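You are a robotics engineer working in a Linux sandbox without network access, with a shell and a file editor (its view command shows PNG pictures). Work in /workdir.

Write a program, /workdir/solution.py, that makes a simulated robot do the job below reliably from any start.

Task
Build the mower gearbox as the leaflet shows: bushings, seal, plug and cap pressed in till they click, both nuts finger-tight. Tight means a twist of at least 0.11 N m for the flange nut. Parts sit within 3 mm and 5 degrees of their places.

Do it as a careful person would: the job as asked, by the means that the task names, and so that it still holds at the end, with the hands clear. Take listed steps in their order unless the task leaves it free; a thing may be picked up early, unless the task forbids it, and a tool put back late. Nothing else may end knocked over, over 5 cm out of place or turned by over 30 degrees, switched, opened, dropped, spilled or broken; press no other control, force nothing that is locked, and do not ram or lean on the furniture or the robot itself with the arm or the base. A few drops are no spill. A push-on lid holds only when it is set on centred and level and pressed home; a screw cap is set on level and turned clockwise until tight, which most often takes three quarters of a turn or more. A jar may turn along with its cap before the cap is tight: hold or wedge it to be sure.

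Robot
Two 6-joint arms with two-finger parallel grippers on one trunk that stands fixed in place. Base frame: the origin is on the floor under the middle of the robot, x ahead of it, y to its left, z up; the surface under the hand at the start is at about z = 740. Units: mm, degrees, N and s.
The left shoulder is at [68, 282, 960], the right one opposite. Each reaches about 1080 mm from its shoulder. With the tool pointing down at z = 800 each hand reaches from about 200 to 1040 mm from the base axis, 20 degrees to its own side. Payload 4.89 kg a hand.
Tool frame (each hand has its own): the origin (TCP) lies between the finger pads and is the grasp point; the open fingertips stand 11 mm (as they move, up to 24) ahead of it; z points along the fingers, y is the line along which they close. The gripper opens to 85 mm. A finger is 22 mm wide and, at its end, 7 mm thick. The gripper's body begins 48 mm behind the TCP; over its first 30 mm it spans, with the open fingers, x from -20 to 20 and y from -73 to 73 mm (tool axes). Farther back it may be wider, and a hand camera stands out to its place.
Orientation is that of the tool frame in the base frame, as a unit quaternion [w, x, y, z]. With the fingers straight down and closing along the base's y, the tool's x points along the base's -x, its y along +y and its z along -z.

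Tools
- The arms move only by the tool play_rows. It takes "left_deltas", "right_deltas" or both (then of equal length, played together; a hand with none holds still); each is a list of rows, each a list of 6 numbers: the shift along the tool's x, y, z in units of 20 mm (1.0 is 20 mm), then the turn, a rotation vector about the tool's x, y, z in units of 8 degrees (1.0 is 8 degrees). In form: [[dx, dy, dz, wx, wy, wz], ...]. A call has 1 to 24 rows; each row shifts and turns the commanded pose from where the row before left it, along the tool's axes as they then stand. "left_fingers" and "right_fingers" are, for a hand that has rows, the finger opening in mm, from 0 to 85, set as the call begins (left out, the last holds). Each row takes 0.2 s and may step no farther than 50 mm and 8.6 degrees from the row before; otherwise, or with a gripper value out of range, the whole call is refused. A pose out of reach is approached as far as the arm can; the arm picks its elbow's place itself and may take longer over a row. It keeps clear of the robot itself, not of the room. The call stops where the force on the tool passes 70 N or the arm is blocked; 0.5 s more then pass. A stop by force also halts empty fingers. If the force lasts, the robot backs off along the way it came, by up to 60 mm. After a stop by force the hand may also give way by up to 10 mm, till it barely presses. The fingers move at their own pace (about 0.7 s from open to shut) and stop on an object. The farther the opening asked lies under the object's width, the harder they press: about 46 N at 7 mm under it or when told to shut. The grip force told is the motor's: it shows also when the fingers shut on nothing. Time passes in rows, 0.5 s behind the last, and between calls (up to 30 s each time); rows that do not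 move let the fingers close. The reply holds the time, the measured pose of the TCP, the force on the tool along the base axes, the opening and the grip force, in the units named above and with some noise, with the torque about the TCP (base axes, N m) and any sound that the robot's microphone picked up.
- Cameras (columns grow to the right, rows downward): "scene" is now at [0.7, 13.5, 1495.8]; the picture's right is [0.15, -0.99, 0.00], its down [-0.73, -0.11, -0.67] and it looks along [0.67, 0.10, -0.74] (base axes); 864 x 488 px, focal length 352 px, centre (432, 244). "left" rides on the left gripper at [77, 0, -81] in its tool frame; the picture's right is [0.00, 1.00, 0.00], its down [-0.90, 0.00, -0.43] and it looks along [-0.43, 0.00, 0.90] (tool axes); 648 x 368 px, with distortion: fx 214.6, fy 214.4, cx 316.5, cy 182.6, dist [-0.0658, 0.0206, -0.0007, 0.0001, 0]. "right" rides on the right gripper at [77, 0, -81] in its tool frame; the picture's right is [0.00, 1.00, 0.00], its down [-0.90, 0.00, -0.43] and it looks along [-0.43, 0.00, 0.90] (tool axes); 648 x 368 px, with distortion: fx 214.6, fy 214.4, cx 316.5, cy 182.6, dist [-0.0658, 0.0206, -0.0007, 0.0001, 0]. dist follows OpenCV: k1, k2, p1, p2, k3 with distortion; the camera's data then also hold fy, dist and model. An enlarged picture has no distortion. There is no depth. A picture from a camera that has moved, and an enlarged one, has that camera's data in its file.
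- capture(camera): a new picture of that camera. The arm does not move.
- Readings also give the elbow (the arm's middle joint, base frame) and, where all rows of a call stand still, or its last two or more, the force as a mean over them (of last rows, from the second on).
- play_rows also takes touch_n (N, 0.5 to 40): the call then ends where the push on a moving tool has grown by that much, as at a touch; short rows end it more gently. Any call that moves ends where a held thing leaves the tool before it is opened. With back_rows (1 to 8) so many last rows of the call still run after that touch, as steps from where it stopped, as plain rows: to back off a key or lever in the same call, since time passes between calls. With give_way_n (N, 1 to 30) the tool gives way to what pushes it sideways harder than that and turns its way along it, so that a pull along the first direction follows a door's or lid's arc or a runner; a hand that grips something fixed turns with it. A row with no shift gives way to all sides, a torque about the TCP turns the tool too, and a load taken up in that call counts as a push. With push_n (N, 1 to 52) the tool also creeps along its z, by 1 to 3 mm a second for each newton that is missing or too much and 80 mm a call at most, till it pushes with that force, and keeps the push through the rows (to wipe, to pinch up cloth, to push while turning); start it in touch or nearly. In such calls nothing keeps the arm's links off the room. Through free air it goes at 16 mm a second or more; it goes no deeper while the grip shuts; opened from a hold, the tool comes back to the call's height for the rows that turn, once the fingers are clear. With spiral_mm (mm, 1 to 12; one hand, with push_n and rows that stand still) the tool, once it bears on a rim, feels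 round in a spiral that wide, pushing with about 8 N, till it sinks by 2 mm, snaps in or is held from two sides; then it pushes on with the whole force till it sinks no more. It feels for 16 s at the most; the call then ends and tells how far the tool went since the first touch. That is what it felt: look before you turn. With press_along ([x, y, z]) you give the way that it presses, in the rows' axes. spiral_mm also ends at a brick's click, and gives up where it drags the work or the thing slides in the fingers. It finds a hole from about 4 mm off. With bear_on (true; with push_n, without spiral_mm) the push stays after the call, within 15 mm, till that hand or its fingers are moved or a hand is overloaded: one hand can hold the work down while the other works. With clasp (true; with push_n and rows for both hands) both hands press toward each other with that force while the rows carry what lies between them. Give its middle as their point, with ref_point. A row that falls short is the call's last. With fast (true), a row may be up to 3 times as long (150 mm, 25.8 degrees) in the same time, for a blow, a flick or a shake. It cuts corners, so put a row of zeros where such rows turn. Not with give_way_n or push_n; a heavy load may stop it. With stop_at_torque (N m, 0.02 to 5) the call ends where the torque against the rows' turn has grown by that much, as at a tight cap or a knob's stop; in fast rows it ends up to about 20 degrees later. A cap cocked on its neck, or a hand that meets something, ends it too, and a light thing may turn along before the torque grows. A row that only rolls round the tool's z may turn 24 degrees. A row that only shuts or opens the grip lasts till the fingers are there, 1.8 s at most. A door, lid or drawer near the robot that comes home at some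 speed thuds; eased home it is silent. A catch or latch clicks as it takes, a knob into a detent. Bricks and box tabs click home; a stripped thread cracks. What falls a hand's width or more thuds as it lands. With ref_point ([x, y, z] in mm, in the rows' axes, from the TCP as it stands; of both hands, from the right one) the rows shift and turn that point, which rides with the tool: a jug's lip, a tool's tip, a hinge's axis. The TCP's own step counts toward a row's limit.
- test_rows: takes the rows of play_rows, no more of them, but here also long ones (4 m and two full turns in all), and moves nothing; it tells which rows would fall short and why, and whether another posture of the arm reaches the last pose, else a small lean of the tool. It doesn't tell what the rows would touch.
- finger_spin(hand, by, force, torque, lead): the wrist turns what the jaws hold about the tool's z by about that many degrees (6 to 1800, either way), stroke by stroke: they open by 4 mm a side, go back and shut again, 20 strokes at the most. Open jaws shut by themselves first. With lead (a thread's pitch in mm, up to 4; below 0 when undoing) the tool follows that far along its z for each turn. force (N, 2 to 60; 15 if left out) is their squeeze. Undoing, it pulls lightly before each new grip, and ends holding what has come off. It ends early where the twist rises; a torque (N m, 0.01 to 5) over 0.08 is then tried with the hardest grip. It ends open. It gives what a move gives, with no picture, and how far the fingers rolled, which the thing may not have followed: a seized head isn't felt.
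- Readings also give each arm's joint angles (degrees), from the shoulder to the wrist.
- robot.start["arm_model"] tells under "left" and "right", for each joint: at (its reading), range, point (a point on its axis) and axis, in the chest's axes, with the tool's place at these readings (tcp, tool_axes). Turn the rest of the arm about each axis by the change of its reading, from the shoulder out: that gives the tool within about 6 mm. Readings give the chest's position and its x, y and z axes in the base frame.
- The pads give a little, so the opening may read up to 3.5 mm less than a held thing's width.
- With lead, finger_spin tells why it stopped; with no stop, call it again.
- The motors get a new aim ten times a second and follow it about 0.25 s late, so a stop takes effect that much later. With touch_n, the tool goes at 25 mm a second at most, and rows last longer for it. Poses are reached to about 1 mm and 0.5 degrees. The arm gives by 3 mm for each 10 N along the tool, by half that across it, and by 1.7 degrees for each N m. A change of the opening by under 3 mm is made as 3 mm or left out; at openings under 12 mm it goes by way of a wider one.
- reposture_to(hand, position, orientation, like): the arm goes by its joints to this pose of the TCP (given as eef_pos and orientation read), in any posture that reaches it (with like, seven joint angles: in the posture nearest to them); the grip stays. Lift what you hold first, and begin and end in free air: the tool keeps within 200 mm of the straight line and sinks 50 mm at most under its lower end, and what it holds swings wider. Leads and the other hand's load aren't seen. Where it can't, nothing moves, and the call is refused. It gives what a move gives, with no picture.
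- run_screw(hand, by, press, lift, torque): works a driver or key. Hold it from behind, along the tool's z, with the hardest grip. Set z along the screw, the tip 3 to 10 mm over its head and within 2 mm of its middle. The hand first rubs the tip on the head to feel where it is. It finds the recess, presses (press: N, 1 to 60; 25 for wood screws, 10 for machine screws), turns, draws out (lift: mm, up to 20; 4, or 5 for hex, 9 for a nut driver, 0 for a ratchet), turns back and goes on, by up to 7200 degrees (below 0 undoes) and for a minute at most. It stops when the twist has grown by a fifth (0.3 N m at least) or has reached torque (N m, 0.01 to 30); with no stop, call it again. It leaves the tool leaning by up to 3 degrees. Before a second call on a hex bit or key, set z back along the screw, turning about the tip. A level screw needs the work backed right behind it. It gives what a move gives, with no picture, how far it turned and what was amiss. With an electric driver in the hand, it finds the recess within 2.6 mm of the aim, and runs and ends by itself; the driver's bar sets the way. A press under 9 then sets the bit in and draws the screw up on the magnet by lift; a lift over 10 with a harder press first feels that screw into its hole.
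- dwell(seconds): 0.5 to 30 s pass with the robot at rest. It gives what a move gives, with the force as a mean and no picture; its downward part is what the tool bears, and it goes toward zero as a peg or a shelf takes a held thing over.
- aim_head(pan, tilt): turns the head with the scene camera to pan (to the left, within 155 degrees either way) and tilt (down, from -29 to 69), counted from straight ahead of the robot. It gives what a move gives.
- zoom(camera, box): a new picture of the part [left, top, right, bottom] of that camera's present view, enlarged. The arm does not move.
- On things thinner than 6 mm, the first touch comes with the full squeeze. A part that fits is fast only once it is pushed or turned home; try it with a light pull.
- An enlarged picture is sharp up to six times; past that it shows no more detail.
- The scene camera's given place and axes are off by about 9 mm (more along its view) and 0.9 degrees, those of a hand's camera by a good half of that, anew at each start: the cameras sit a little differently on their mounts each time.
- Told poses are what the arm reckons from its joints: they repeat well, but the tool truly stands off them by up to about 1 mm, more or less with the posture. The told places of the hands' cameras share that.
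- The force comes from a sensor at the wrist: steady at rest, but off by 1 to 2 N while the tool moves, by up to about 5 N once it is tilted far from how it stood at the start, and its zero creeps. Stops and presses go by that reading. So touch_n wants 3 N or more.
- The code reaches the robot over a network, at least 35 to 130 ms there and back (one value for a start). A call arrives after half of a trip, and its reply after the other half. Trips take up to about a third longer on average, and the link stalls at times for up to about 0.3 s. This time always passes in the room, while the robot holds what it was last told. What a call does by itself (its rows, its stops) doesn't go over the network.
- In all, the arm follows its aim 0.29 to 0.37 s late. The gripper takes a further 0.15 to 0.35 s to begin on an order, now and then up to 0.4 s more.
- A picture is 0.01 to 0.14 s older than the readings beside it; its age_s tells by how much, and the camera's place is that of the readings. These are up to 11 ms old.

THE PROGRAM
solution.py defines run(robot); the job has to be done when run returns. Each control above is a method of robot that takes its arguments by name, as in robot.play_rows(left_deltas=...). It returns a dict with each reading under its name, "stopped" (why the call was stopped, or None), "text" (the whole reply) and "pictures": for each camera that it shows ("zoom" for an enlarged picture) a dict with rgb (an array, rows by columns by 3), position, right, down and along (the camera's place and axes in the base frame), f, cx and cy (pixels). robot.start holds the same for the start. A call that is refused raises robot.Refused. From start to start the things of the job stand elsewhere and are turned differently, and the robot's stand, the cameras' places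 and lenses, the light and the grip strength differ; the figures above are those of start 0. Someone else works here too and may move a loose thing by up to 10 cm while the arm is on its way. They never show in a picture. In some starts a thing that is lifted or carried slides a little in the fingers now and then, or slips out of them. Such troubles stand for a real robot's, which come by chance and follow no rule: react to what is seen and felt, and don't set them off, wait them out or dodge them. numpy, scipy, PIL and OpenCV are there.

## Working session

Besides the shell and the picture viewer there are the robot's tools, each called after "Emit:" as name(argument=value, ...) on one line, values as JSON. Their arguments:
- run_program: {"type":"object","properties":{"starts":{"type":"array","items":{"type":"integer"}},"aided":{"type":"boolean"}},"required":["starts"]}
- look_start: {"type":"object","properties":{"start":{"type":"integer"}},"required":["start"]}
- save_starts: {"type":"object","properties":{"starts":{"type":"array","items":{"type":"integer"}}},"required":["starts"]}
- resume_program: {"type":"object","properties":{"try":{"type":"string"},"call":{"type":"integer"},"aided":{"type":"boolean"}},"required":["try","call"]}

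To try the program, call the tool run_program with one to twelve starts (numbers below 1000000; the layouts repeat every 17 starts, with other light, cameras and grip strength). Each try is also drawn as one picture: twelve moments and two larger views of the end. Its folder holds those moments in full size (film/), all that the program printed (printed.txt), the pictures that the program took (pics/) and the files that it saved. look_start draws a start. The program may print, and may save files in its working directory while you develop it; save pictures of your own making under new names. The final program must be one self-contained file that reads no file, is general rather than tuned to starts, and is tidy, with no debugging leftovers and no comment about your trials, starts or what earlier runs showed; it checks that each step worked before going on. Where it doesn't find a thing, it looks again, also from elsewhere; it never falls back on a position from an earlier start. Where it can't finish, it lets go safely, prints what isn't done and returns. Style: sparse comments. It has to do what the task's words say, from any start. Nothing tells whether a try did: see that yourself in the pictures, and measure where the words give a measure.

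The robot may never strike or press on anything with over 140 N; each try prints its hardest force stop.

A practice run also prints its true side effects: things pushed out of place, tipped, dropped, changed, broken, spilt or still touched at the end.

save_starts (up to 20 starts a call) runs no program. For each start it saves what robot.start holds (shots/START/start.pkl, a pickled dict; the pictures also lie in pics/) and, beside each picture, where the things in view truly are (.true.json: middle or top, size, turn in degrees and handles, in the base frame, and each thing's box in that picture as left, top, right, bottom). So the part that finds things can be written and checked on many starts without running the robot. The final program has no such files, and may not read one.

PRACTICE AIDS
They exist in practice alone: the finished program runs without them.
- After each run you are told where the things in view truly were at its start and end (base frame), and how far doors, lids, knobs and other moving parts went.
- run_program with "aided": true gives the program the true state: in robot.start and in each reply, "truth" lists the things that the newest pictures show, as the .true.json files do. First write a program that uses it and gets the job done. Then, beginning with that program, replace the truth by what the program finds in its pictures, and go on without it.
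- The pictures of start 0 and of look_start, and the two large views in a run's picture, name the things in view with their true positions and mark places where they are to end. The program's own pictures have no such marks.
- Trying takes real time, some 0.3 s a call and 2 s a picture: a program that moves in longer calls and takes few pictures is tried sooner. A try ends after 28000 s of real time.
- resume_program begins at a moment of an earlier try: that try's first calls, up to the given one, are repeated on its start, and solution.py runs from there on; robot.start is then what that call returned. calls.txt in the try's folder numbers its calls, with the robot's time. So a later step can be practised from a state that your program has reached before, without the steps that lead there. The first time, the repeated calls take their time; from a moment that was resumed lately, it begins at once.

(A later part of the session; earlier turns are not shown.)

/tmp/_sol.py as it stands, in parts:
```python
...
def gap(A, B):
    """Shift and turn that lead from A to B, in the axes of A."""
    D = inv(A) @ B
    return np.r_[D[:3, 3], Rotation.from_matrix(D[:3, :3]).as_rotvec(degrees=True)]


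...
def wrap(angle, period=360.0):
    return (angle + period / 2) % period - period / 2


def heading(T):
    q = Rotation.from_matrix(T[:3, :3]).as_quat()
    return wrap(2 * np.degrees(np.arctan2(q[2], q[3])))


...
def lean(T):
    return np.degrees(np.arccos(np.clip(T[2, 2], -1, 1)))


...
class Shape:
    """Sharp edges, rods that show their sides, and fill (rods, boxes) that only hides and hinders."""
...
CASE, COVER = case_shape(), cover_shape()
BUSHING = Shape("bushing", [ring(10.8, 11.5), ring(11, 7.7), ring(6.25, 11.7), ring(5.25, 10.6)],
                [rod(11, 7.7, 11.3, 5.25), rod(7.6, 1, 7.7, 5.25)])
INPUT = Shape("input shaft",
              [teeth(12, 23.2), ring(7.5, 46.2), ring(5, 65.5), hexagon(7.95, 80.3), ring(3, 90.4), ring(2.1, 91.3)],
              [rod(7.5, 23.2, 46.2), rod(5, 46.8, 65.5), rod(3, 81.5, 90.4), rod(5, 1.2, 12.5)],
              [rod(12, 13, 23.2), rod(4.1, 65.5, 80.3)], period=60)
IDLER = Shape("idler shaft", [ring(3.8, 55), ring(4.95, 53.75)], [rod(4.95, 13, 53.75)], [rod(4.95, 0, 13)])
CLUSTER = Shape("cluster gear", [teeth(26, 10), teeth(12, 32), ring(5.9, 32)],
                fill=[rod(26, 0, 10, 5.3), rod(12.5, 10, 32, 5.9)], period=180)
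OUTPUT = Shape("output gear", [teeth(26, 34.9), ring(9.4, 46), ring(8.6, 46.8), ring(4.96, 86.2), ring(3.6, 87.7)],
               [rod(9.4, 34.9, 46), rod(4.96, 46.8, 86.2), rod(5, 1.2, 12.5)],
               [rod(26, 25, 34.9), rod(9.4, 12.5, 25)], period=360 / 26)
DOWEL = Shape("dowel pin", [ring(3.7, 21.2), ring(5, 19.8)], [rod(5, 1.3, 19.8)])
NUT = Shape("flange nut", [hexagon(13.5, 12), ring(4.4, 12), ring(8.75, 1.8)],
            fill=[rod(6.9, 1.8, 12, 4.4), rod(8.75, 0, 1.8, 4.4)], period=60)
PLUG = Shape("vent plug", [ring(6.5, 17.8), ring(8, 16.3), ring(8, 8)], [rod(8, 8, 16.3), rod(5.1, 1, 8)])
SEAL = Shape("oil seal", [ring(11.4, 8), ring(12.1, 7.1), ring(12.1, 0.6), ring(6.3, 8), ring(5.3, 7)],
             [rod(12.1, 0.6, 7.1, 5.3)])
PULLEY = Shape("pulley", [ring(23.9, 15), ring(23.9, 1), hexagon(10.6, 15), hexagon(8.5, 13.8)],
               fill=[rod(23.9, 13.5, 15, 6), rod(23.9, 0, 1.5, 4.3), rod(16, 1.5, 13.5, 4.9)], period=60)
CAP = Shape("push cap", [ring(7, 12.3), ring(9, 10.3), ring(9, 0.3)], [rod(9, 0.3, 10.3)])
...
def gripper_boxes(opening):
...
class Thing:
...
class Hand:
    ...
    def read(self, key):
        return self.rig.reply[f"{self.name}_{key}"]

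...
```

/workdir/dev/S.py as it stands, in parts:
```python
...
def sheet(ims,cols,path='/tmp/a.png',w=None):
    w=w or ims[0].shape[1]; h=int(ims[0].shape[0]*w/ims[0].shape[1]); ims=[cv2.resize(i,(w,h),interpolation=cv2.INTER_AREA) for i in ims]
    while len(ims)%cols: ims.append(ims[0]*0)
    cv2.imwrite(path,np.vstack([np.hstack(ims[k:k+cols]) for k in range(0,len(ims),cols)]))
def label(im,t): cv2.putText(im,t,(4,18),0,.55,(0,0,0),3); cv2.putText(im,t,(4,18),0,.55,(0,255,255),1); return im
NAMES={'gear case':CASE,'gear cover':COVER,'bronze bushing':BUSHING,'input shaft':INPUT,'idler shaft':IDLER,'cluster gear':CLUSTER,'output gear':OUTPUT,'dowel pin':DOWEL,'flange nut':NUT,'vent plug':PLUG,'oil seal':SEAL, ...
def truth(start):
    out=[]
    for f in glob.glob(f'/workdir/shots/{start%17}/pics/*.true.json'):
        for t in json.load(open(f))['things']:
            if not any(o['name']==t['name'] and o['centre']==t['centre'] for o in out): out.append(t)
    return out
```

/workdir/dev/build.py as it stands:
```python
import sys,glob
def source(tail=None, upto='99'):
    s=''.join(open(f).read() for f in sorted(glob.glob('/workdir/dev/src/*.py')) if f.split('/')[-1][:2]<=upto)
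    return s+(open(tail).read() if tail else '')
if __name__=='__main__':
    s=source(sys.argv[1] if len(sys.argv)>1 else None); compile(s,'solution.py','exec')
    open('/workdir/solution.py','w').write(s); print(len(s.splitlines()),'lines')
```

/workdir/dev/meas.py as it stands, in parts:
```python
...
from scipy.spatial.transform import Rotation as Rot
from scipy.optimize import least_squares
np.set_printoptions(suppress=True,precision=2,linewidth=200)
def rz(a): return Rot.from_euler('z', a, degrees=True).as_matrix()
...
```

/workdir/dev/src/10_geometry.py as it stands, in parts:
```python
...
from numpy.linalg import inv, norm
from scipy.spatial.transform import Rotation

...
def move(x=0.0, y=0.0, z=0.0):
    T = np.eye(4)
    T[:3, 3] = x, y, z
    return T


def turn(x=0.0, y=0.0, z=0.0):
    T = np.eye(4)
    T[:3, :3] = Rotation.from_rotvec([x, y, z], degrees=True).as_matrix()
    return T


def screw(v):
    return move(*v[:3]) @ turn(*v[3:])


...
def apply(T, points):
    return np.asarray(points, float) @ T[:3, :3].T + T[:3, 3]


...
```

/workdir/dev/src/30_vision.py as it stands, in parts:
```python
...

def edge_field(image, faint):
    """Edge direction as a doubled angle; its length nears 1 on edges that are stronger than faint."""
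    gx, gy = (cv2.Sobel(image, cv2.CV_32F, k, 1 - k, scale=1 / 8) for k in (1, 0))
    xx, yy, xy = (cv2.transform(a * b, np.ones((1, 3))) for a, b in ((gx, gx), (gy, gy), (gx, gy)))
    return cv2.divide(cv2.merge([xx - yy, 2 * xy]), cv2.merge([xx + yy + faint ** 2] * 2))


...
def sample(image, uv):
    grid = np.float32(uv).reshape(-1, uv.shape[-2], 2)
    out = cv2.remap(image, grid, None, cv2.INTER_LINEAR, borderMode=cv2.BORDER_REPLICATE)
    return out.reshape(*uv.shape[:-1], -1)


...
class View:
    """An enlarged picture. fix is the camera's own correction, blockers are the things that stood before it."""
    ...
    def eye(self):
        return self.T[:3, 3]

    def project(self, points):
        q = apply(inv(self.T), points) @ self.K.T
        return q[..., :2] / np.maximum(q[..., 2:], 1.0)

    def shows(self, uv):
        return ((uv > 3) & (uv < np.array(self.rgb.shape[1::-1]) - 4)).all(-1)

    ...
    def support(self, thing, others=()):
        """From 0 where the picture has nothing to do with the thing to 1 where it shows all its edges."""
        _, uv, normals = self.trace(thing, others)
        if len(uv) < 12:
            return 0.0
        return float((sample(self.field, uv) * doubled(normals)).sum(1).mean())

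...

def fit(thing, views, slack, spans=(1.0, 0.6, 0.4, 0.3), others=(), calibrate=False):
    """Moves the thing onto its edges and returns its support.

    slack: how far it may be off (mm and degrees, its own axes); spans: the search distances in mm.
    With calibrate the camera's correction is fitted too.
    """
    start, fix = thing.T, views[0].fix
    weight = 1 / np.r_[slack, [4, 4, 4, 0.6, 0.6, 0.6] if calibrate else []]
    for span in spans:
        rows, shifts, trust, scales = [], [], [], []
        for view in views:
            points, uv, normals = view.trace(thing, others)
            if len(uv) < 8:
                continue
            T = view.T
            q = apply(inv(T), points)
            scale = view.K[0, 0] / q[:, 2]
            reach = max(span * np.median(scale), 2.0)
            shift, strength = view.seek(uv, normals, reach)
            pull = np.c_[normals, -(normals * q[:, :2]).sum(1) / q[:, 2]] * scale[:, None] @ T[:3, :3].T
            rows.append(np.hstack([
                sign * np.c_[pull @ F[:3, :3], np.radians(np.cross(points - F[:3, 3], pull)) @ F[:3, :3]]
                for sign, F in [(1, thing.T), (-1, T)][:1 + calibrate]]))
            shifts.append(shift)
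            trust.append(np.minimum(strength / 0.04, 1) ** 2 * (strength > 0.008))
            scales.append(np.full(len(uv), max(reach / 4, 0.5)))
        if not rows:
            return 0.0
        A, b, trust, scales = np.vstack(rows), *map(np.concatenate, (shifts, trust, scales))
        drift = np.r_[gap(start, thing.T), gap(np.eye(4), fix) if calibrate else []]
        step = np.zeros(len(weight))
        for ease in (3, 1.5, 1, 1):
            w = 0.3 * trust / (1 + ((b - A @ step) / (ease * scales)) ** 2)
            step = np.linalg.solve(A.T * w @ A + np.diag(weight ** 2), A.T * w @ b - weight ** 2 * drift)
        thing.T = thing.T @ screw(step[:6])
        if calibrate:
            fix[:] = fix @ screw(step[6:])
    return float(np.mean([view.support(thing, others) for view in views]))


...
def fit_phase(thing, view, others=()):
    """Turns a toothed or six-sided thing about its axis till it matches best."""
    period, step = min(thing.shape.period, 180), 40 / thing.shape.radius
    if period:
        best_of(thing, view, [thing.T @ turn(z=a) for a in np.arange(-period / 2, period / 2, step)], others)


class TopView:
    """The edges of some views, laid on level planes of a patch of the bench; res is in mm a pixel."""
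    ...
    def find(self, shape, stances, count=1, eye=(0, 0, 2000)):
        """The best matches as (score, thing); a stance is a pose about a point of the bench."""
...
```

Emit:
run_program(starts=[0,1,2,3,4,8,10,12])

```text
start 0: the program ran to its end; ended at 57 s after 49 calls; force stops 0; side effects: none; picture: runs/009_start0/film.png
truly, at the start (base frame, mm): gear case middle [576.0, 249.0, 775.0], turned -85.0 degrees; input shaft middle [821.0, 218.0, 786.0], turned -161.0 degrees; idler shaft middle [825.0, 365.0, 773.0], turned -90.0 degrees; cluster gear middle [756.0, -200.0, 756.0], turned 165.0 degrees; output gear middle [825.0, 307.0, 790.0], turned -90.0 degrees; dowel pin middle [826.0, 525.0, 750.0], turned 39.0 degrees; dowel pin middle [705.0, 334.0, 750.0], turned -40.0 degrees; gear cover middle [811.0, -14.0, 762.0], turned 115.0 degrees; drive pulley middle [659.0, 539.0, 747.0], turned -35.0 degrees; bronze bushing middle [676.0, 283.0, 746.0], turned 116.0 degrees; bronze bushing middle [796.0, 163.0, 746.0], turned -30.0 degrees; bronze bushing middle [667.0, 409.0, 746.0], turned -155.0 degrees; flange nut middle [706.0, 196.0, 746.0], turned -11.0 degrees; flange nut middle [576.0, -153.0, 746.0], turned 65.0 degrees; oil seal middle [636.0, -36.0, 744.0], turned -114.0 degrees; vent plug middle [502.0, -55.0, 749.0], turned 111.0 degrees
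truly, at the end (base frame, mm): gear case middle [576.0, 249.0, 775.0], turned -85.0 degrees; input shaft middle [821.0, 218.0, 786.0], turned -161.0 degrees; idler shaft middle [825.0, 365.0, 773.0], turned -90.0 degrees; cluster gear middle [756.0, -200.0, 756.0], turned 165.0 degrees; output gear middle [825.0, 307.0, 790.0], turned -90.0 degrees; dowel pin middle [826.0, 525.0, 750.0], turned 39.0 degrees; dowel pin middle [705.0, 334.0, 750.0], turned -40.0 degrees; gear cover middle [811.0, -14.0, 762.0], turned 115.0 degrees; drive pulley middle [659.0, 539.0, 747.0], turned -35.0 degrees; bronze bushing middle [676.0, 283.0, 746.0], turned 116.0 degrees; bronze bushing middle [796.0, 163.0, 746.0], turned -30.0 degrees; bronze bushing middle [667.0, 409.0, 746.0], turned -155.0 degrees; flange nut middle [706.0, 196.0, 746.0], turned -11.0 degrees; flange nut middle [576.0, -153.0, 746.0], turned 65.0 degrees; oil seal middle [636.0, -36.0, 744.0], turned -114.0 degrees; vent plug middle [502.0, -55.0, 749.0], turned 111.0 degrees
case 0.45 [578. 249. 740.] -84 0.3
cover 0.58 [812. -15. 740.] 116 0.7

start 1: the program ran to its end; ended at 54 s after 49 calls; force stops 0; side effects: none; picture: runs/009_start1/film.png
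truly, at the start (base frame, mm): gear case middle [770.0, 197.0, 775.0], turned -8.0 degrees; input shaft middle [940.0, 239.0, 786.0], turned 115.0 degrees; idler shaft middle [875.0, 365.0, 773.0], turned -90.0 degrees; cluster gear middle [612.0, -50.0, 756.0], turned 87.0 degrees; output gear middle [918.0, 146.0, 784.0], turned 172.0 degrees; dowel pin middle [676.0, 434.0, 750.0], turned -66.0 degrees; dowel pin middle [873.0, 521.0, 750.0], turned 109.0 degrees; gear cover middle [831.0, -147.0, 762.0], turned -128.0 degrees; drive pulley middle [707.0, 342.0, 747.0], turned -56.0 degrees; bronze bushing middle [796.0, 508.0, 746.0], turned -159.0 degrees; bronze bushing middle [731.0, 74.0, 746.0], turned -107.0 degrees; bronze bushing middle [826.0, 116.0, 746.0], turned 75.0 degrees; flange nut middle [686.0, -255.0, 746.0], turned -176.0 degrees; flange nut middle [779.0, 28.0, 746.0], turned -4.0 degrees; oil seal middle [937.0, 66.0, 744.0], turned 156.0 degrees; vent plug middle [721.0, 116.0, 749.0], turned 81.0 degrees
truly, at the end (base frame, mm): gear case middle [770.0, 197.0, 775.0], turned -8.0 degrees; input shaft middle [940.0, 239.0, 786.0], turned 115.0 degrees; idler shaft middle [875.0, 365.0, 773.0], turned -90.0 degrees; cluster gear middle [612.0, -50.0, 756.0], turned 87.0 degrees; output gear middle [918.0, 146.0, 784.0], turned 172.0 degrees; dowel pin middle [676.0, 434.0, 750.0], turned -66.0 degrees; dowel pin middle [873.0, 521.0, 750.0], turned 109.0 degrees; gear cover middle [831.0, -147.0, 762.0], turned -128.0 degrees; drive pulley middle [707.0, 342.0, 747.0], turned -56.0 degrees; bronze bushing middle [796.0, 508.0, 746.0], turned -159.0 degrees; bronze bushing middle [731.0, 74.0, 746.0], turned -107.0 degrees; bronze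 bushing middle [826.0, 116.0, 746.0], turned 75.0 degrees; flange nut middle [686.0, -255.0, 746.0], turned -176.0 degrees; flange nut middle [779.0, 28.0, 746.0], turned -4.0 degrees; oil seal middle [937.0, 66.0, 744.0], turned 156.0 degrees; vent plug middle [721.0, 116.0, 749.0], turned 81.0 degrees
case 0.58 [767. 198. 740.] -8 0.4
cover 0.55 [ 833. -147.  740.] -128 0.7

start 2: the program ran to its end; ended at 57 s after 49 calls; force stops 0; side effects: none; picture: runs/009_start2/film.png
truly, at the start (base frame, mm): gear case middle [855.0, -20.0, 775.0], turned -97.0 degrees; input shaft middle [550.0, 166.0, 786.0], turned -18.0 degrees; idler shaft middle [875.0, 215.0, 773.0], turned -90.0 degrees; cluster gear middle [670.0, -135.0, 756.0], turned 32.0 degrees; output gear middle [680.0, 117.0, 784.0], turned 129.0 degrees; dowel pin middle [722.0, 213.0, 750.0], turned 7.0 degrees; dowel pin middle [773.0, 138.0, 750.0], turned -45.0 degrees; gear cover middle [823.0, -266.0, 762.0], turned 90.0 degrees; drive pulley middle [792.0, 363.0, 747.0], turned 113.0 degrees; bronze bushing middle [937.0, 218.0, 746.0], turned -78.0 degrees; bronze bushing middle [522.0, 54.0, 746.0], turned 39.0 degrees; bronze bushing middle [985.0, 271.0, 746.0], turned -138.0 degrees; flange nut middle [550.0, -288.0, 746.0], turned -126.0 degrees; flange nut middle [684.0, -274.0, 746.0], turned 21.0 degrees; oil seal middle [604.0, -209.0, 744.0], turned -17.0 degrees; vent plug middle [666.0, -1.0, 749.0], turned -105.0 degrees
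truly, at the end (base frame, mm): gear case middle [855.0, -20.0, 775.0], turned -97.0 degrees; input shaft middle [550.0, 166.0, 786.0], turned -18.0 degrees; idler shaft middle [875.0, 215.0, 773.0], turned -90.0 degrees; cluster gear middle [670.0, -135.0, 756.0], turned 32.0 degrees; output gear middle [680.0, 117.0, 784.0], turned 129.0 degrees; dowel pin middle [722.0, 213.0, 750.0], turned 7.0 degrees; dowel pin middle [773.0, 138.0, 750.0], turned -45.0 degrees; gear cover middle [823.0, -266.0, 762.0], turned 90.0 degrees; drive pulley middle [792.0, 363.0, 747.0], turned 113.0 degrees; bronze bushing middle [937.0, 218.0, 746.0], turned -78.0 degrees; bronze bushing middle [522.0, 54.0, 746.0], turned 39.0 degrees; bronze bushing middle [985.0, 271.0, 746.0], turned -138.0 degrees; flange nut middle [550.0, -288.0, 746.0], turned -126.0 degrees; flange nut middle [684.0, -274.0, 746.0], turned 21.0 degrees; oil seal middle [604.0, -209.0, 744.0], turned -17.0 degrees; vent plug middle [666.0, -1.0, 749.0], turned -105.0 degrees
case 0.39 [851. -18. 740.] -96 0.3
cover 0.56 [ 818. -267.  740.] 88 0.6

start 3: the program ran to its end; ended at 55 s after 49 calls; force stops 0; side effects: none; picture: runs/009_start3/film.png
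truly, at the start (base frame, mm): gear case middle [608.0, 101.0, 775.0], turned -3.0 degrees; input shaft middle [907.0, 491.0, 786.0], turned -28.0 degrees; idler shaft middle [875.0, 365.0, 773.0], turned -90.0 degrees; cluster gear middle [738.0, -52.0, 756.0], turned -171.0 degrees; output gear middle [798.0, 82.0, 784.0], turned 149.0 degrees; dowel pin middle [865.0, 242.0, 750.0], turned -105.0 degrees; dowel pin middle [925.0, 87.0, 750.0], turned -58.0 degrees; gear cover middle [840.0, -126.0, 762.0], turned 81.0 degrees; drive pulley middle [734.0, 296.0, 747.0], turned 45.0 degrees; bronze bushing middle [654.0, 448.0, 746.0], turned 37.0 degrees; bronze bushing middle [728.0, 179.0, 746.0], turned -73.0 degrees; bronze bushing middle [734.0, 435.0, 746.0], turned -145.0 degrees; flange nut middle [877.0, 102.0, 746.0], turned 69.0 degrees; flange nut middle [671.0, -131.0, 746.0], turned -66.0 degrees; oil seal middle [859.0, 179.0, 744.0], turned -130.0 degrees; vent plug middle [742.0, -215.0, 749.0], turned -38.0 degrees
truly, at the end (base frame, mm): gear case middle [608.0, 101.0, 775.0], turned -3.0 degrees; input shaft middle [907.0, 491.0, 786.0], turned -28.0 degrees; idler shaft middle [875.0, 365.0, 773.0], turned -90.0 degrees; cluster gear middle [738.0, -52.0, 756.0], turned -171.0 degrees; output gear middle [798.0, 82.0, 784.0], turned 149.0 degrees; dowel pin middle [865.0, 242.0, 750.0], turned -105.0 degrees; dowel pin middle [925.0, 87.0, 750.0], turned -58.0 degrees; gear cover middle [840.0, -126.0, 762.0], turned 81.0 degrees; drive pulley middle [734.0, 296.0, 747.0], turned 45.0 degrees; bronze bushing middle [654.0, 448.0, 746.0], turned 37.0 degrees; bronze bushing middle [728.0, 179.0, 746.0], turned -73.0 degrees; bronze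 bushing middle [734.0, 435.0, 746.0], turned -145.0 degrees; flange nut middle [877.0, 102.0, 746.0], turned 69.0 degrees; flange nut middle [671.0, -131.0, 746.0], turned -66.0 degrees; oil seal middle [859.0, 179.0, 744.0], turned -130.0 degrees; vent plug middle [742.0, -215.0, 749.0], turned -38.0 degrees
case 0.41 [611.  99. 740.] -4 0.3
cover 0.55 [ 839. -126.  740.] 80 0.7

start 4: the program ran to its end; ended at 54 s after 49 calls; force stops 0; side effects: none; picture: runs/009_start4/film.png
truly, at the start (base frame, mm): gear case middle [688.0, -42.0, 775.0], turned -95.0 degrees; input shaft middle [783.0, 91.0, 786.0], turned 67.0 degrees; idler shaft middle [825.0, 215.0, 773.0], turned -90.0 degrees; cluster gear middle [545.0, 53.0, 756.0], turned 60.0 degrees; output gear middle [889.0, 314.0, 784.0], turned -117.0 degrees; dowel pin middle [877.0, 22.0, 750.0], turned -85.0 degrees; dowel pin middle [792.0, -42.0, 750.0], turned -143.0 degrees; gear cover middle [670.0, -354.0, 762.0], turned -102.0 degrees; drive pulley middle [793.0, 12.0, 747.0], turned -172.0 degrees; bronze bushing middle [648.0, 118.0, 746.0], turned 153.0 degrees; bronze bushing middle [618.0, 210.0, 746.0], turned 87.0 degrees; bronze bushing middle [542.0, -88.0, 746.0], turned -150.0 degrees; flange nut middle [766.0, -365.0, 746.0], turned -119.0 degrees; flange nut middle [465.0, -27.0, 746.0], turned -2.0 degrees; oil seal middle [776.0, -81.0, 744.0], turned 21.0 degrees; vent plug middle [633.0, -165.0, 749.0], turned -179.0 degrees
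truly, at the end (base frame, mm): gear case middle [688.0, -42.0, 775.0], turned -95.0 degrees; input shaft middle [783.0, 91.0, 786.0], turned 67.0 degrees; idler shaft middle [825.0, 215.0, 773.0], turned -90.0 degrees; cluster gear middle [545.0, 53.0, 756.0], turned 60.0 degrees; output gear middle [889.0, 314.0, 784.0], turned -117.0 degrees; dowel pin middle [877.0, 22.0, 750.0], turned -85.0 degrees; dowel pin middle [792.0, -42.0, 750.0], turned -143.0 degrees; gear cover middle [670.0, -354.0, 762.0], turned -102.0 degrees; drive pulley middle [793.0, 12.0, 747.0], turned -172.0 degrees; bronze bushing middle [648.0, 118.0, 746.0], turned 153.0 degrees; bronze bushing middle [618.0, 210.0, 746.0], turned 87.0 degrees; bronze bushing middle [542.0, -88.0, 746.0], turned -150.0 degrees; flange nut middle [766.0, -365.0, 746.0], turned -119.0 degrees; flange nut middle [465.0, -27.0, 746.0], turned -2.0 degrees; oil seal middle [776.0, -81.0, 744.0], turned 21.0 degrees; vent plug middle [633.0, -165.0, 749.0], turned -179.0 degrees
case 0.34 [683. -42. 740.] -96 0.3
cover 0.45 [ 665. -357.  740.] -100 0.7

start 8: the program ran to its end; ended at 64 s after 49 calls; force stops 0; side effects: none; picture: runs/009_start8/film.png
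truly, at the start (base frame, mm): gear case middle [865.0, 212.0, 775.0], turned -3.0 degrees; input shaft middle [990.0, 301.0, 786.0], turned 70.0 degrees; idler shaft middle [925.0, 365.0, 773.0], turned -90.0 degrees; cluster gear middle [784.0, 112.0, 756.0], turned -63.0 degrees; output gear middle [671.0, 326.0, 784.0], turned -137.0 degrees; dowel pin middle [828.0, 275.0, 750.0], turned -83.0 degrees; dowel pin middle [775.0, 341.0, 750.0], turned -102.0 degrees; gear cover middle [917.0, -4.0, 762.0], turned -96.0 degrees; drive pulley middle [758.0, 447.0, 747.0], turned -140.0 degrees; bronze bushing middle [807.0, 30.0, 746.0], turned -25.0 degrees; bronze bushing middle [586.0, 437.0, 746.0], turned -74.0 degrees; bronze bushing middle [993.0, 216.0, 746.0], turned 43.0 degrees; flange nut middle [662.0, 256.0, 746.0], turned -133.0 degrees; flange nut middle [674.0, -106.0, 746.0], turned 90.0 degrees; oil seal middle [628.0, 22.0, 744.0], turned 7.0 degrees; push cap middle [738.0, 317.0, 746.0], turned 21.0 degrees
truly, at the end (base frame, mm): gear case middle [865.0, 212.0, 775.0], turned -3.0 degrees; input shaft middle [990.0, 301.0, 786.0], turned 70.0 degrees; idler shaft middle [925.0, 365.0, 773.0], turned -90.0 degrees; cluster gear middle [784.0, 112.0, 756.0], turned -63.0 degrees; output gear middle [671.0, 326.0, 784.0], turned -137.0 degrees; dowel pin middle [828.0, 275.0, 750.0], turned -83.0 degrees; dowel pin middle [775.0, 341.0, 750.0], turned -102.0 degrees; gear cover middle [917.0, -4.0, 762.0], turned -96.0 degrees; drive pulley middle [758.0, 447.0, 747.0], turned -140.0 degrees; bronze bushing middle [807.0, 30.0, 746.0], turned -25.0 degrees; bronze bushing middle [586.0, 437.0, 746.0], turned -74.0 degrees; bronze bushing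 middle [993.0, 216.0, 746.0], turned 43.0 degrees; flange nut middle [662.0, 256.0, 746.0], turned -133.0 degrees; flange nut middle [674.0, -106.0, 746.0], turned 90.0 degrees; oil seal middle [628.0, 22.0, 744.0], turned 7.0 degrees; vent plug middle [857.0, 140.0, 749.0], turned -32.0 degrees
case 0.57 [866. 207. 740.] -4 0.4
cover 0.58 [917.  -9. 740.] -96 0.7

start 10: the program ran to its end; ended at 59 s after 49 calls; force stops 0; side effects: none; picture: runs/009_start10/film.png
truly, at the start (base frame, mm): gear case middle [914.0, 2.0, 775.0], turned -111.0 degrees; input shaft middle [1060.0, 240.0, 786.0], turned -44.0 degrees; idler shaft middle [925.0, 215.0, 773.0], turned -90.0 degrees; cluster gear middle [625.0, -152.0, 756.0], turned -123.0 degrees; output gear middle [749.0, 175.0, 784.0], turned -32.0 degrees; dowel pin middle [825.0, -58.0, 750.0], turned 78.0 degrees; dowel pin middle [659.0, 215.0, 750.0], turned -67.0 degrees; gear cover middle [619.0, -342.0, 762.0], turned 174.0 degrees; drive pulley middle [962.0, 374.0, 747.0], turned -163.0 degrees; bronze bushing middle [699.0, -50.0, 746.0], turned 139.0 degrees; bronze bushing middle [783.0, 93.0, 746.0], turned 3.0 degrees; bronze bushing middle [743.0, 326.0, 746.0], turned 144.0 degrees; flange nut middle [731.0, -196.0, 746.0], turned 81.0 degrees; flange nut middle [939.0, -148.0, 746.0], turned -36.0 degrees; oil seal middle [765.0, 11.0, 744.0], turned 110.0 degrees; vent plug middle [805.0, -307.0, 749.0], turned -53.0 degrees
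truly, at the end (base frame, mm): gear case middle [914.0, 2.0, 775.0], turned -111.0 degrees; input shaft middle [1060.0, 240.0, 786.0], turned -44.0 degrees; idler shaft middle [925.0, 215.0, 773.0], turned -90.0 degrees; cluster gear middle [625.0, -152.0, 756.0], turned -123.0 degrees; output gear middle [749.0, 175.0, 784.0], turned -32.0 degrees; dowel pin middle [825.0, -58.0, 750.0], turned 78.0 degrees; dowel pin middle [659.0, 215.0, 750.0], turned -67.0 degrees; gear cover middle [619.0, -342.0, 762.0], turned 174.0 degrees; drive pulley middle [962.0, 374.0, 747.0], turned -163.0 degrees; bronze bushing middle [699.0, -50.0, 746.0], turned 139.0 degrees; bronze bushing middle [783.0, 93.0, 746.0], turned 3.0 degrees; bronze bushing middle [743.0, 326.0, 746.0], turned 144.0 degrees; flange nut middle [731.0, -196.0, 746.0], turned 81.0 degrees; flange nut middle [939.0, -148.0, 746.0], turned -36.0 degrees; oil seal middle [765.0, 11.0, 744.0], turned 110.0 degrees; vent plug middle [805.0, -307.0, 749.0], turned -53.0 degrees
case 0.45 [917.   3. 740.] -112 0.3
cover 0.63 [ 620. -339.  740.] 176 0.7

start 12: the program ran to its end; ended at 63 s after 49 calls; force stops 0; side effects: none; picture: runs/009_start12/film.png
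truly, at the start (base frame, mm): gear case middle [694.0, 74.0, 775.0], turned 82.0 degrees; input shaft middle [683.0, 342.0, 786.0], turned -167.0 degrees; idler shaft middle [925.0, 265.0, 773.0], turned -90.0 degrees; cluster gear middle [820.0, 62.0, 756.0], turned 44.0 degrees; output gear middle [962.0, 114.0, 784.0], turned 130.0 degrees; dowel pin middle [713.0, 219.0, 750.0], turned -162.0 degrees; dowel pin middle [980.0, 393.0, 750.0], turned 166.0 degrees; gear cover middle [922.0, -216.0, 762.0], turned 134.0 degrees; drive pulley middle [830.0, 423.0, 747.0], turned -13.0 degrees; bronze bushing middle [998.0, 228.0, 746.0], turned 62.0 degrees; bronze bushing middle [602.0, 48.0, 746.0], turned -163.0 degrees; bronze bushing middle [912.0, 42.0, 746.0], turned 143.0 degrees; flange nut middle [759.0, -153.0, 746.0], turned 38.0 degrees; flange nut middle [857.0, -14.0, 746.0], turned -97.0 degrees; oil seal middle [582.0, -225.0, 744.0], turned 46.0 degrees; vent plug middle [700.0, -371.0, 749.0], turned -48.0 degrees
truly, at the end (base frame, mm): gear case middle [694.0, 74.0, 775.0], turned 82.0 degrees; input shaft middle [683.0, 342.0, 786.0], turned -167.0 degrees; idler shaft middle [925.0, 265.0, 773.0], turned -90.0 degrees; cluster gear middle [820.0, 62.0, 756.0], turned 44.0 degrees; output gear middle [962.0, 114.0, 784.0], turned 130.0 degrees; dowel pin middle [713.0, 219.0, 750.0], turned -162.0 degrees; dowel pin middle [980.0, 393.0, 750.0], turned 166.0 degrees; gear cover middle [922.0, -216.0, 762.0], turned 134.0 degrees; drive pulley middle [830.0, 423.0, 747.0], turned -13.0 degrees; bronze bushing middle [998.0, 228.0, 746.0], turned 62.0 degrees; bronze bushing middle [602.0, 48.0, 746.0], turned -163.0 degrees; flange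 nut middle [759.0, -153.0, 746.0], turned 38.0 degrees; flange nut middle [857.0, -14.0, 746.0], turned -97.0 degrees; oil seal middle [582.0, -225.0, 744.0], turned 46.0 degrees; vent plug middle [700.0, -371.0, 749.0], turned -48.0 degrees; push cap middle [788.0, 151.0, 746.0], turned 144.0 degrees
case 0.28 [695.  69. 740.] 80 0.3
cover 0.44 [ 923. -219.  740.] 132 0.6
```

```bash
cd /workdir; cat >> dev/S.py <<'EOF'
def view_of(r,fix,w=85): return View(r,fix,[Thing(Shape('g',[],boxes=gripper_boxes(w)[3:]),r['tcp'])])
def load_survey(d):
    o=pickle.load(open(d+'/survey.pkl','rb')); fix={h:np.eye(4) for h in ('left','right')}; V={}; info={}
    for h in fix:
        n,T,raws=o[h+'_cal']; sh={'case':CASE,'cover':COVER}[n]; vs=[view_of(r,fix[h]) for r in raws]; th=Thing(sh,T)
        fit(th,vs,[5,5,5,.2,.2,3],(8,6,4),calibrate=True)
        q=fit(th,vs,[5,5,5,.05,.05,3],(3,2,1.5,1,.8,.6),calibrate=True)
        info[h]=(th,q,vs); V[h]=[view_of(r,fix[h]) for r in o['tiles'][h]]
    return o,fix,V,info
EOF
cat > /tmp/t4.py <<'EOF'
exec(open('/workdir/dev/S.py').read())
for d in sorted(glob.glob('runs/009_*')):
    s=int(d.split('start')[1]); o,fix,V,info=load_survey(d); tr={NAMES[t['name']]:t for t in truth(s)}
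    for h,(th,q,vs) in info.items():
        dev=[]
        for v in vs:
            u=Thing(th.shape,th.T); fit(u,[v],[2,2,2,.02,.02,2],(1,.8,.6)); dev.append(norm(u.place-th.place))
        t=tr[th.shape]
        print(s,h,th.shape.name,'q %.2f'%q,'fix',gap(np.eye(4),fix[h]),'off',th.place-[*t['centre'][:2],740],'yaw %.1f'%wrap(heading(th.T)-t['yaw']),'lean %.2f'%lean(th.T),np.array(dev))
EOF
python3 /tmp/t4.py
```

```text
0 left case q 0.93 fix [-1.89 -1.21  4.24 -0.04  0.34  0.19] off [ 1.49  0.35 -0.17] yaw 0.4 lean 0.05 [0.31 0.14 0.34 0.31 0.17]
0 right case q 0.94 fix [-3.52 -3.26 -2.98 -0.36  0.46 -0.27] off [ 1.03 -0.59 -1.16] yaw 0.5 lean 0.13 [0.25 0.36 0.2  0.44 0.19]
1 left case q 0.93 fix [ 1.61  0.52 -3.74 -0.45 -0.38  0.36] off [-0.58  1.65  0.09] yaw 0.1 lean 0.13 [0.15 0.22 0.08 0.37 0.24]
1 right cover q 0.86 fix [ 2.46 -2.61  4.18 -0.04 -0.    0.31] off [ 0.44  1.05 -0.11] yaw 0.1 lean 0.18 [0.37 0.2  0.26 0.34 0.48]
10 left cover q 0.85 fix [ 1.08 -2.29  1.4  -0.03 -0.35  0.51] off [-0.84 -0.93  0.39] yaw 0.4 lean 0.80 [0.37 0.51 0.32 0.07 0.2 ]
10 right cover q 0.90 fix [-1.22 -0.54 -0.05  0.4  -0.21 -0.41] off [-1.28 -0.14 -1.2 ] yaw 0.6 lean 0.37 [0.19 0.28 0.3  0.11 0.16]
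12 left case q 0.54 fix [-6.93  2.46  3.1   0.54  1.31 -0.72] off [ 1.12 -2.03 -3.91] yaw -0.1 lean 1.03 [1.59 0.51 0.3  1.11 1.61]
12 right case q 0.64 fix [-1.61  0.83  0.93  0.21  0.68 -0.53] off [ 2.43 -2.68 -1.23] yaw -0.4 lean 0.18 [0.53 0.48 0.19 0.62 0.27]
2 left case q 0.75 fix [-0.73  3.24 -6.59  0.75 -0.46  0.34] off [-1.28 -0.35 -3.95] yaw 0.3 lean 0.96 [1.3  0.43 1.92 1.49 0.14]
2 right cover q 0.42 fix [ 0.87 -1.54  2.42 -0.58 -0.46 -0.05] off [-3.04 -1.33  0.36] yaw 0.1 lean 0.56 [0.77 0.08 0.14 0.72 0.15]
3 left case q 0.56 fix [ 3.33  6.38 -0.71  2.05 -0.86 -0.08] off [ 1.53 -1.41 -5.54] yaw -0.5 lean 1.33 [3.1  1.   1.33 2.24 0.56]
3 right case q 0.66 fix [-2.09  3.98 -6.49  0.59  0.44 -0.06] off [-1.04 -0.57  2.99] yaw 0.5 lean 0.82 [0.17 0.72 0.35 0.47 1.27]
4 left case q 0.89 fix [-5.03  1.16 -5.42  0.49  0.47  0.12] off [-0.63  1.78 -1.42] yaw 0.3 lean 1.61 [0.43 0.32 0.62 1.02 0.36]
4 right cover q 0.39 fix [-1.94 -5.46 12.82 -1.03  0.44  0.28] off [-3.1  -0.8  -0.31] yaw 0.1 lean 0.56 [1.12 0.22 0.31 1.22 0.45]
8 left case q 0.91 fix [ 2.39 -2.01  2.75 -0.15  0.12  0.57] off [ 0.7  -0.94 -0.98] yaw -0.0 lean 0.95 [0.04 0.13 0.38 0.32 0.27]
8 right cover q 0.54 fix [-0.2  -3.17  6.3  -0.29  0.52  0.01] off [ 1.71 -3.74 -0.47] yaw -0.0 lean 0.39 [0.42 0.34 0.07 0.99 0.17]
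```

```bash
cd /workdir; python3 - <<'EOF'
p='dev/src/10_geometry.py'; s=open(p).read()
s=s.replace("from scipy.spatial","from scipy.optimize import least_squares\nfrom scipy.spatial"); open(p,'w').write(s)
p='dev/src/30_vision.py'; s=open(p).read()
s+='''
STANDING = (2, 2, 0.2, 0.005, 0.005, 3)


def spot(thing, view, reach, others=(), slack=STANDING, swing=180):
    """Finds a thing that stands up to reach mm and swing degrees off where it was thought to be."""
    shape, place = thing.shape, thing.place
    res, half = np.clip(shape.radius / 50, 0.3, 1.4), shape.radius + reach
    swing = min(swing, shape.period / 2, 15 if shape is CLUSTER else 180)
    step = np.degrees(2.2 * res / shape.radius)
    stances = [move(*-place) @ thing.T @ turn(z=a) for a in np.arange(-swing, swing + 0.01, step)]
    top = TopView([view], place[:2] - half, place[:2] + half, res, place[2])
    thing.T = top.find(shape, stances, 1, view.eye - place)[0][1].T
    spans = res * np.array([2.5, 2, 1.2, 0.8, 0.6])
    if 0 < shape.period < 360:
        fit(thing, [view], slack, spans[:2], others)
        fit_phase(thing, view, others)
    return fit(thing, [view], slack, spans, others)


def calibrate(thing, views):
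    """Corrects the camera's place on its hand from views of the case or cover; returns the support."""
    fix, marks = views[0].fix, [(x, y, 28) for x in (-60, 60) for y in (-30, 30)]
    seen, start = [], thing.T
    for view in views:
        own = Thing(thing.shape, start)
        spot(own, view, 25, slack=(3, 3, 5, 0.3, 0.3, 3), swing=5)
        seen.append(view.project(apply(own.T, marks)))

    def misfit(x):
        fix[:], thing.T = screw(x[:6]), start @ move(*x[6:9]) @ turn(z=x[9])
        pixels = [view.project(apply(thing.T, marks)) for view in views]
        return np.r_[np.ravel(np.subtract(pixels, seen)), x[:6] / [4, 4, 4, 0.6, 0.6, 0.6]]

    misfit(least_squares(misfit, np.zeros(10), loss="soft_l1").x)
    return fit(thing, views, (3, 3, 3, 0.005, 0.005, 2), (1.5, 1.2, 1, 0.8, 0.6), with_camera=True)

'''
s=s.replace("others=(), calibrate=False)","others=(), with_camera=False)").replace("With calibrate the","With with_camera the").replace("if calibrate else","if with_camera else").replace("1 + calibrate","1 + with_camera").replace("if calibrate:","if with_camera:")
open(p,'w').write(s)
p='dev/S.py'; s=open(p).read()
a=s.index("        fit(th,vs,[5,5,5,.2"); b=s.index("        info[h]=")
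s=s[:a]+"        q=calibrate(th,vs)\n"+s[b:]; open(p,'w').write(s)
EOF
time python3 /tmp/t4.py
```

```text
0 left case q 0.93 fix [-1.93 -1.13  4.32 -0.02  0.34  0.19] off [ 1.48  0.35 -0.22] yaw 0.4 lean 0.00 [0.3  0.13 0.32 0.31 0.16]
0 right case q 0.94 fix [-3.34 -3.41 -3.08 -0.39  0.43 -0.3 ] off [ 1.07 -0.58 -1.12] yaw 0.6 lean 0.00 [0.23 0.4  0.18 0.41 0.17]
1 left case q 0.93 fix [ 1.44  0.57 -3.71 -0.44 -0.35  0.38] off [-0.58  1.6   0.06] yaw 0.1 lean 0.00 [0.14 0.23 0.13 0.41 0.23]
1 right cover q 0.86 fix [ 2.64 -2.92  4.04 -0.12 -0.03  0.27] off [ 0.53  1.07 -0.04] yaw 0.2 lean 0.00 [0.31 0.28 0.44 0.33 0.43]
10 left cover q 0.86 fix [ 1.23 -3.26  0.8  -0.29 -0.38  0.52] off [-0.49 -0.55  0.87] yaw 0.5 lean 0.00 [0.17 0.31 0.33 0.17 0.08]
10 right cover q 0.91 fix [-1.04 -0.54 -0.06  0.4  -0.25 -0.42] off [-1.13  0.02 -1.21] yaw 0.6 lean 0.00 [0.13 0.29 0.39 0.11 0.18]
12 left case q 0.93 fix [-1.8   1.56 -1.08 -0.31 -0.11 -0.16] off [1.57 0.52 0.99] yaw -0.3 lean 0.00 [0.59 0.05 0.06 0.26 0.23]
12 right case q 0.93 fix [ 2.1   1.32 -0.33  0.17  0.63 -0.68] off [ 0.84  0.11 -0.37] yaw -0.3 lean 0.00 [0.46 0.17 0.56 0.16 0.25]
2 left case q 0.92 fix [ -2.36   0.51 -12.26  -0.08  -0.17   0.44] off [-1.52  0.11 -0.05] yaw 0.3 lean 0.00 [0.06 0.11 0.26 0.23 0.27]
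2 right cover q 0.85 fix [ 1.33  3.29  5.04 -0.04 -0.2   0.17] off [-0.14  0.8   0.04] yaw -0.0 lean 0.00 [0.62 0.13 0.1  0.32 0.26]
3 left case q 0.93 fix [-0.88 -5.34 -2.97 -0.25 -0.01  0.21] off [-0.64 -0.3  -0.5 ] yaw -0.1 lean 0.00 [0.17 0.45 0.1  0.11 0.1 ]
3 right case q 0.93 fix [ 1.96 -1.39 -3.44  0.04 -0.26  0.34] off [-0.2   0.39 -1.43] yaw -0.1 lean 0.00 [0.04 0.18 0.13 0.29 0.2 ]
4 left case q 0.94 fix [-2.39  0.65 -7.45  0.24  0.02 -0.23] off [-1.04  1.61  0.06] yaw 0.4 lean 0.00 [0.08 0.27 0.28 0.27 0.31]
4 right cover q 0.86 fix [ 3.22 -0.55 15.3  -0.52  0.09 -0.02] off [ 0.58  1.89 -0.4 ] yaw 0.1 lean 0.00 [0.31 0.21 0.38 0.23 0.54]
8 left case q 0.92 fix [ 2.01 -3.02  1.83 -0.42  0.19  0.59] off [ 0.77 -1.21 -0.41] yaw 0.0 lean 0.00 [0.09 0.28 0.02 0.13 0.07]
8 right cover q 0.84 fix [ 4.5  -3.35  6.06 -0.2   0.3  -0.18] off [-0.08 -0.7  -0.7 ] yaw -0.1 lean 0.00 [0.12 0.07 0.19 0.37 0.09]
real	0m6.444s
user	0m6.369s
sys	0m0.208s
```

```bash
cd /workdir; sed -i 's/\[4, 4, 4, 0.6, 0.6, 0.6\]/CAMERA_SLACK/g; s/^def edge_field/CAMERA_SLACK = (4, 4, 8, 0.6, 0.6, 0.6)\n\n\ndef edge_field/' dev/src/30_vision.py; cat > /tmp/t5.py <<'EOF'
exec(open('/workdir/dev/S.py').read())
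KIT={BUSHING:3,INPUT:1,IDLER:1,CLUSTER:1,OUTPUT:1,DOWEL:2,NUT:2,PLUG:1,SEAL:1,PULLEY:1,CAP:1}
ALL={}
for d in sorted(glob.glob('runs/009_*')):
    s=int(d.split('start')[1]); o,fix,V,info=load_survey(d); tr=truth(s); t0=time.time()
    tops={h:TopView(V[h],lo,hi,1.0,info[h][0].place[2]) for h,lo,hi in (('left',(360,0),(1130,650)),('right',(360,-500),(1130,130)))}
    print('start',s)
    for sh,n in KIT.items():
        per=min(sh.period,30 if sh is INPUT else 360/26 if sh is CLUSTER else 60); st=[turn(z=a) for a in (np.arange(0,per-.01,per/4) if per else [0])]
        if sh is IDLER: st=[move(z=6.5)]
        c=[]
        for h,top in tops.items():
            for sc,t in top.find(sh,st,n+3):
                vs=[v for v in V[h] if v.shows(v.project(np.array([t.place,t.middle*2-t.place]))).all()]
                q=fit(t,vs,(2,2,3 if sh in(INPUT,OUTPUT) else .3,.005,.005,5),(1.5,1.2,1)) if vs else 0
                near=min(tr,key=lambda x:norm(np.array(x['centre'][:2])-t.place[:2])); dd=norm(np.array(near['centre'][:2])-t.place[:2])
                ok=dd<4 and NAMES[near['name']] is sh
                c.append((sc,q,ok,near['name'][:7] if dd<30 else '-',t,vs))
        c.sort(key=lambda x:-x[0]-x[1]); u=[]
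        for x in c:
            if all(norm(x[4].place-y[4].place)>8 for y in u): u.append(x)
        print('   %-12s'%sh.name,' '.join('%s%.2f/%.2f%s'%('*' if x[2] else '',x[0],x[1],'' if x[2] else '(%s)'%x[3]) for x in u[:n+2]))
    print(time.time()-t0)
EOF
python3 /tmp/t5.py
```

```text
start 0
   bushing      0.55/0.91(oil sea) *0.56/0.91 *0.53/0.83 *0.53/0.82 0.47/0.69(-)
   input shaft  0.28/0.33(-) 0.22/0.38(flange ) 0.22/0.26(-)
   idler shaft  0.77/0.80(-) 0.81/0.72(-) 0.80/0.66(-)
   cluster gear *0.28/0.52 0.11/0.11(-) 0.11/0.11(-)
   output gear  0.18/0.33(output ) 0.20/0.21(-) 0.16/0.22(flange )
   dowel pin    0.87/0.68(-) 0.83/0.68(drive p) 0.84/0.66(-) 0.76/0.71(-)
   flange nut   *0.62/0.84 *0.56/0.82 0.56/0.79(-) 0.51/0.71(-)
   vent plug    *0.66/0.85 0.52/0.73(-) 0.53/0.73(-)
   oil seal     *0.57/0.93 0.56/0.87(bronze ) 0.49/0.81(bronze )
   pulley       *0.62/0.89 0.34/0.35(-) 0.30/0.31(-)
   push cap     0.54/0.92(-) 0.59/0.76(vent pl) 0.50/0.72(flange )
2.4439380168914795
start 1
   bushing      *0.58/0.93 *0.57/0.89 *0.55/0.86 0.48/0.82(oil sea) 0.50/0.75(flange )
   input shaft  0.38/0.52(gear ca) *0.22/0.49 0.25/0.32(-)
   idler shaft  0.83/0.82(cluster) 0.80/0.71(-) 0.79/0.56(-)
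   cluster gear *0.45/0.74 0.11/0.11(-) 0.09/0.12(gear ca)
   output gear  *0.25/0.63 0.26/0.24(gear ca) 0.18/0.25(-)
   dowel pin    0.78/0.79(cluster) 0.84/0.70(-) 0.76/0.78(-) 0.70/0.78(bronze )
   flange nut   0.62/0.84(-) 0.58/0.83(-) *0.52/0.78 *0.52/0.75
   vent plug    *0.62/0.87 0.60/0.87(gear ca) 0.53/0.71(gear ca)
   oil seal     0.56/0.91(bronze ) *0.51/0.90 0.50/0.80(bronze )
   pulley       *0.63/0.89 0.33/0.36(-) 0.30/0.38(-)
   push cap     0.62/0.86(-) 0.51/0.90(-) 0.55/0.85(gear ca)
2.3938546180725098
start 10
   bushing      *0.55/0.93 *0.55/0.91 0.53/0.90(oil sea) 0.56/0.80(-) *0.50/0.84
   input shaft  0.36/0.39(-) 0.33/0.35(-) 0.28/0.33(output )
   idler shaft  0.80/0.93(-) *0.80/0.85 0.87/0.67(-)
   cluster gear *0.27/0.55 0.13/0.17(output ) 0.11/0.10(gear co)
   output gear  *0.44/0.81 0.22/0.34(-) 0.22/0.31(-)
   dowel pin    0.85/0.89(-) 0.75/0.93(-) 0.78/0.87(-) 0.78/0.81(-)
   flange nut   0.63/0.89(-) 0.60/0.86(-) *0.57/0.80 *0.56/0.76
   vent plug    *0.69/0.95 0.61/0.87(-) 0.59/0.87(-)
   oil seal     *0.56/0.93 0.50/0.87(bronze ) 0.46/0.83(bronze )
   pulley       *0.66/0.91 0.32/0.37(-) 0.31/0.29(idler s)
   push cap     0.62/0.93(-) 0.57/0.87(-) 0.63/0.79(vent pl)
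2.367655038833618
start 12
   bushing      *0.59/0.91 *0.54/0.88 *0.49/0.82 0.53/0.73(flange ) 0.53/0.71(-)
   input shaft  *0.29/0.55 0.24/0.36(dowel p) 0.20/0.24(-)
   idler shaft  0.85/0.71(-) 0.84/0.69(cluster) 0.87/0.66(cluster)
   cluster gear *0.33/0.55 0.11/0.12(output ) 0.10/0.10(-)
   output gear  *0.28/0.60 0.17/0.26(bronze ) 0.17/0.24(-)
   dowel pin    0.85/0.76(-) 0.85/0.74(-) 0.75/0.78(-) 0.83/0.64(cluster)
   flange nut   0.62/0.86(-) 0.60/0.85(-) *0.58/0.83 *0.55/0.81
   vent plug    0.64/0.94(-) *0.61/0.89 0.58/0.79(-)
   oil seal     *0.49/0.90 0.51/0.86(bronze ) 0.50/0.86(bronze )
   pulley       *0.56/0.86 0.42/0.45(cluster) 0.39/0.44(cluster)
   push cap     0.64/0.97(-) 0.57/0.84(-) 0.54/0.82(-)
2.4136550426483154
start 2
   bushing      *0.57/0.92 *0.53/0.86 *0.52/0.84 0.43/0.89(-) 0.50/0.79(-)
   input shaft  *0.35/0.71 0.30/0.43(dowel p) 0.33/0.36(-)
   idler shaft  0.81/0.84(-) 0.84/0.74(-) *0.73/0.83
   cluster gear *0.27/0.45 0.10/0.13(-) 0.09/0.12(-)
   output gear  *0.33/0.66 0.21/0.35(-) 0.17/0.33(-)
   dowel pin    0.85/0.84(-) 0.75/0.91(-) 0.81/0.84(-) *0.72/0.73
   flange nut   0.63/0.86(-) 0.58/0.80(-) *0.56/0.75 0.54/0.72(gear ca)
   vent plug    *0.67/0.86 0.56/0.82(-) 0.58/0.78(-)
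   oil seal     0.56/0.90(bronze ) *0.52/0.92 0.48/0.85(bronze )
   pulley       *0.63/0.89 0.43/0.50(-) 0.33/0.36(-)
   push cap     0.54/0.89(-) 0.58/0.83(-) 0.57/0.79(vent pl)
2.444774627685547
start 3
   bushing      *0.56/0.90 *0.56/0.89 *0.55/0.85 0.50/0.80(-) 0.50/0.70(-)
   input shaft  *0.26/0.55 0.34/0.37(cluster) 0.26/0.33(bronze )
   idler shaft  0.90/0.96(cluster) 0.84/0.70(-) 0.76/0.54(-)
   cluster gear *0.33/0.56 0.13/0.15(output ) 0.11/0.11(-)
   output gear  *0.40/0.69 0.20/0.31(bronze ) 0.19/0.32(bronze )
   dowel pin    0.81/0.79(-) 0.83/0.74(-) 0.70/0.72(oil sea) 0.66/0.76(bronze )
   flange nut   0.59/0.83(-) *0.56/0.76 *0.55/0.77 0.53/0.78(-)
   vent plug    0.58/0.89(-) *0.56/0.85 0.53/0.78(-)
   oil seal     *0.54/0.91 0.54/0.90(bronze ) 0.46/0.84(bronze )
   pulley       *0.63/0.88 0.33/0.37(-) 0.30/0.33(-)
   push cap     0.58/0.95(-) 0.51/0.77(-) 0.45/0.76(-)
2.560495138168335
start 4
   bushing      *0.60/0.94 0.54/0.93(oil sea) *0.53/0.93 *0.54/0.91 0.57/0.85(-)
   input shaft  *0.32/0.56 0.29/0.43(-) 0.32/0.38(oil sea)
   idler shaft  0.82/0.87(-) 0.88/0.66(cluster) 0.84/0.67(-)
   cluster gear *0.34/0.70 0.11/0.16(-) 0.10/0.11(-)
   output gear  *0.26/0.72 0.18/0.34(-) 0.20/0.28(oil sea)
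   dowel pin    0.80/0.86(idler s) 0.82/0.82(-) *0.74/0.90 0.75/0.84(flange )
   flange nut   0.63/0.87(-) *0.60/0.84 *0.56/0.82 0.58/0.78(-)
   vent plug    0.59/0.83(-) 0.57/0.80(-) 0.53/0.81(flange )
   oil seal     *0.54/0.94 0.53/0.88(bronze ) 0.51/0.87(bronze )
   pulley       *0.61/0.89 0.42/0.49(-) 0.32/0.32(idler s)
   push cap     0.57/0.83(-) 0.52/0.82(flange ) 0.50/0.79(-)
2.525641679763794
start 8
   bushing      *0.57/0.93 *0.54/0.93 0.54/0.91(oil sea) *0.55/0.83 0.45/0.75(-)
   input shaft  *0.24/0.44 0.26/0.35(bronze ) 0.27/0.33(-)
   idler shaft  0.87/0.67(cluster) 0.88/0.61(cluster) 0.84/0.62(-)
   cluster gear *0.36/0.68 0.11/0.09(-) 0.10/0.10(-)
   output gear  *0.26/0.55 0.22/0.31(bronze ) 0.21/0.27(-)
   dowel pin    0.83/0.73(-) 0.81/0.67(cluster) 0.84/0.62(-) 0.83/0.59(-)
   flange nut   0.60/0.80(-) 0.59/0.79(-) *0.59/0.79 *0.53/0.80
   vent plug    0.66/0.90(-) 0.56/0.81(-) 0.54/0.75(gear ca)
   oil seal     *0.54/0.92 0.53/0.88(bronze ) 0.52/0.88(bronze )
   pulley       *0.53/0.86 0.41/0.47(cluster) 0.38/0.36(cluster)
   push cap     0.59/0.85(-) 0.52/0.82(gear ca) 0.54/0.76(-)
2.5070481300354004
```

```bash
cd /workdir; cat > /tmp/t6.py <<'EOF'
exec(open('/workdir/dev/S.py').read())
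ims=[]
for d in sys.argv[1:]:
    o,fix,V,info=load_survey(d); vs=V['left']+V['right']
    xs,ys=np.meshgrid(np.arange(1180,330,-1.25),np.arange(700,-540,-1.25),indexing='ij'); P=np.dstack([xs,ys,xs*0+748]); best=np.full(xs.shape,1e9); im=np.zeros((*xs.shape,3),'u1')
    for v in vs:
        uv=v.project(P); dd=norm(P[...,:2]-v.eye[:2],axis=2)+1e9*~v.shows(uv); m=dd<best; im[m]=sample(v.rgb,uv)[m]; best=np.minimum(best,dd)
    ims.append(label(np.ascontiguousarray(im[...,::-1]),d))
sheet(ims,2)
EOF
python3 /tmp/t6.py runs/009_start{0,10,12,8}
```

```text
(no output)
```

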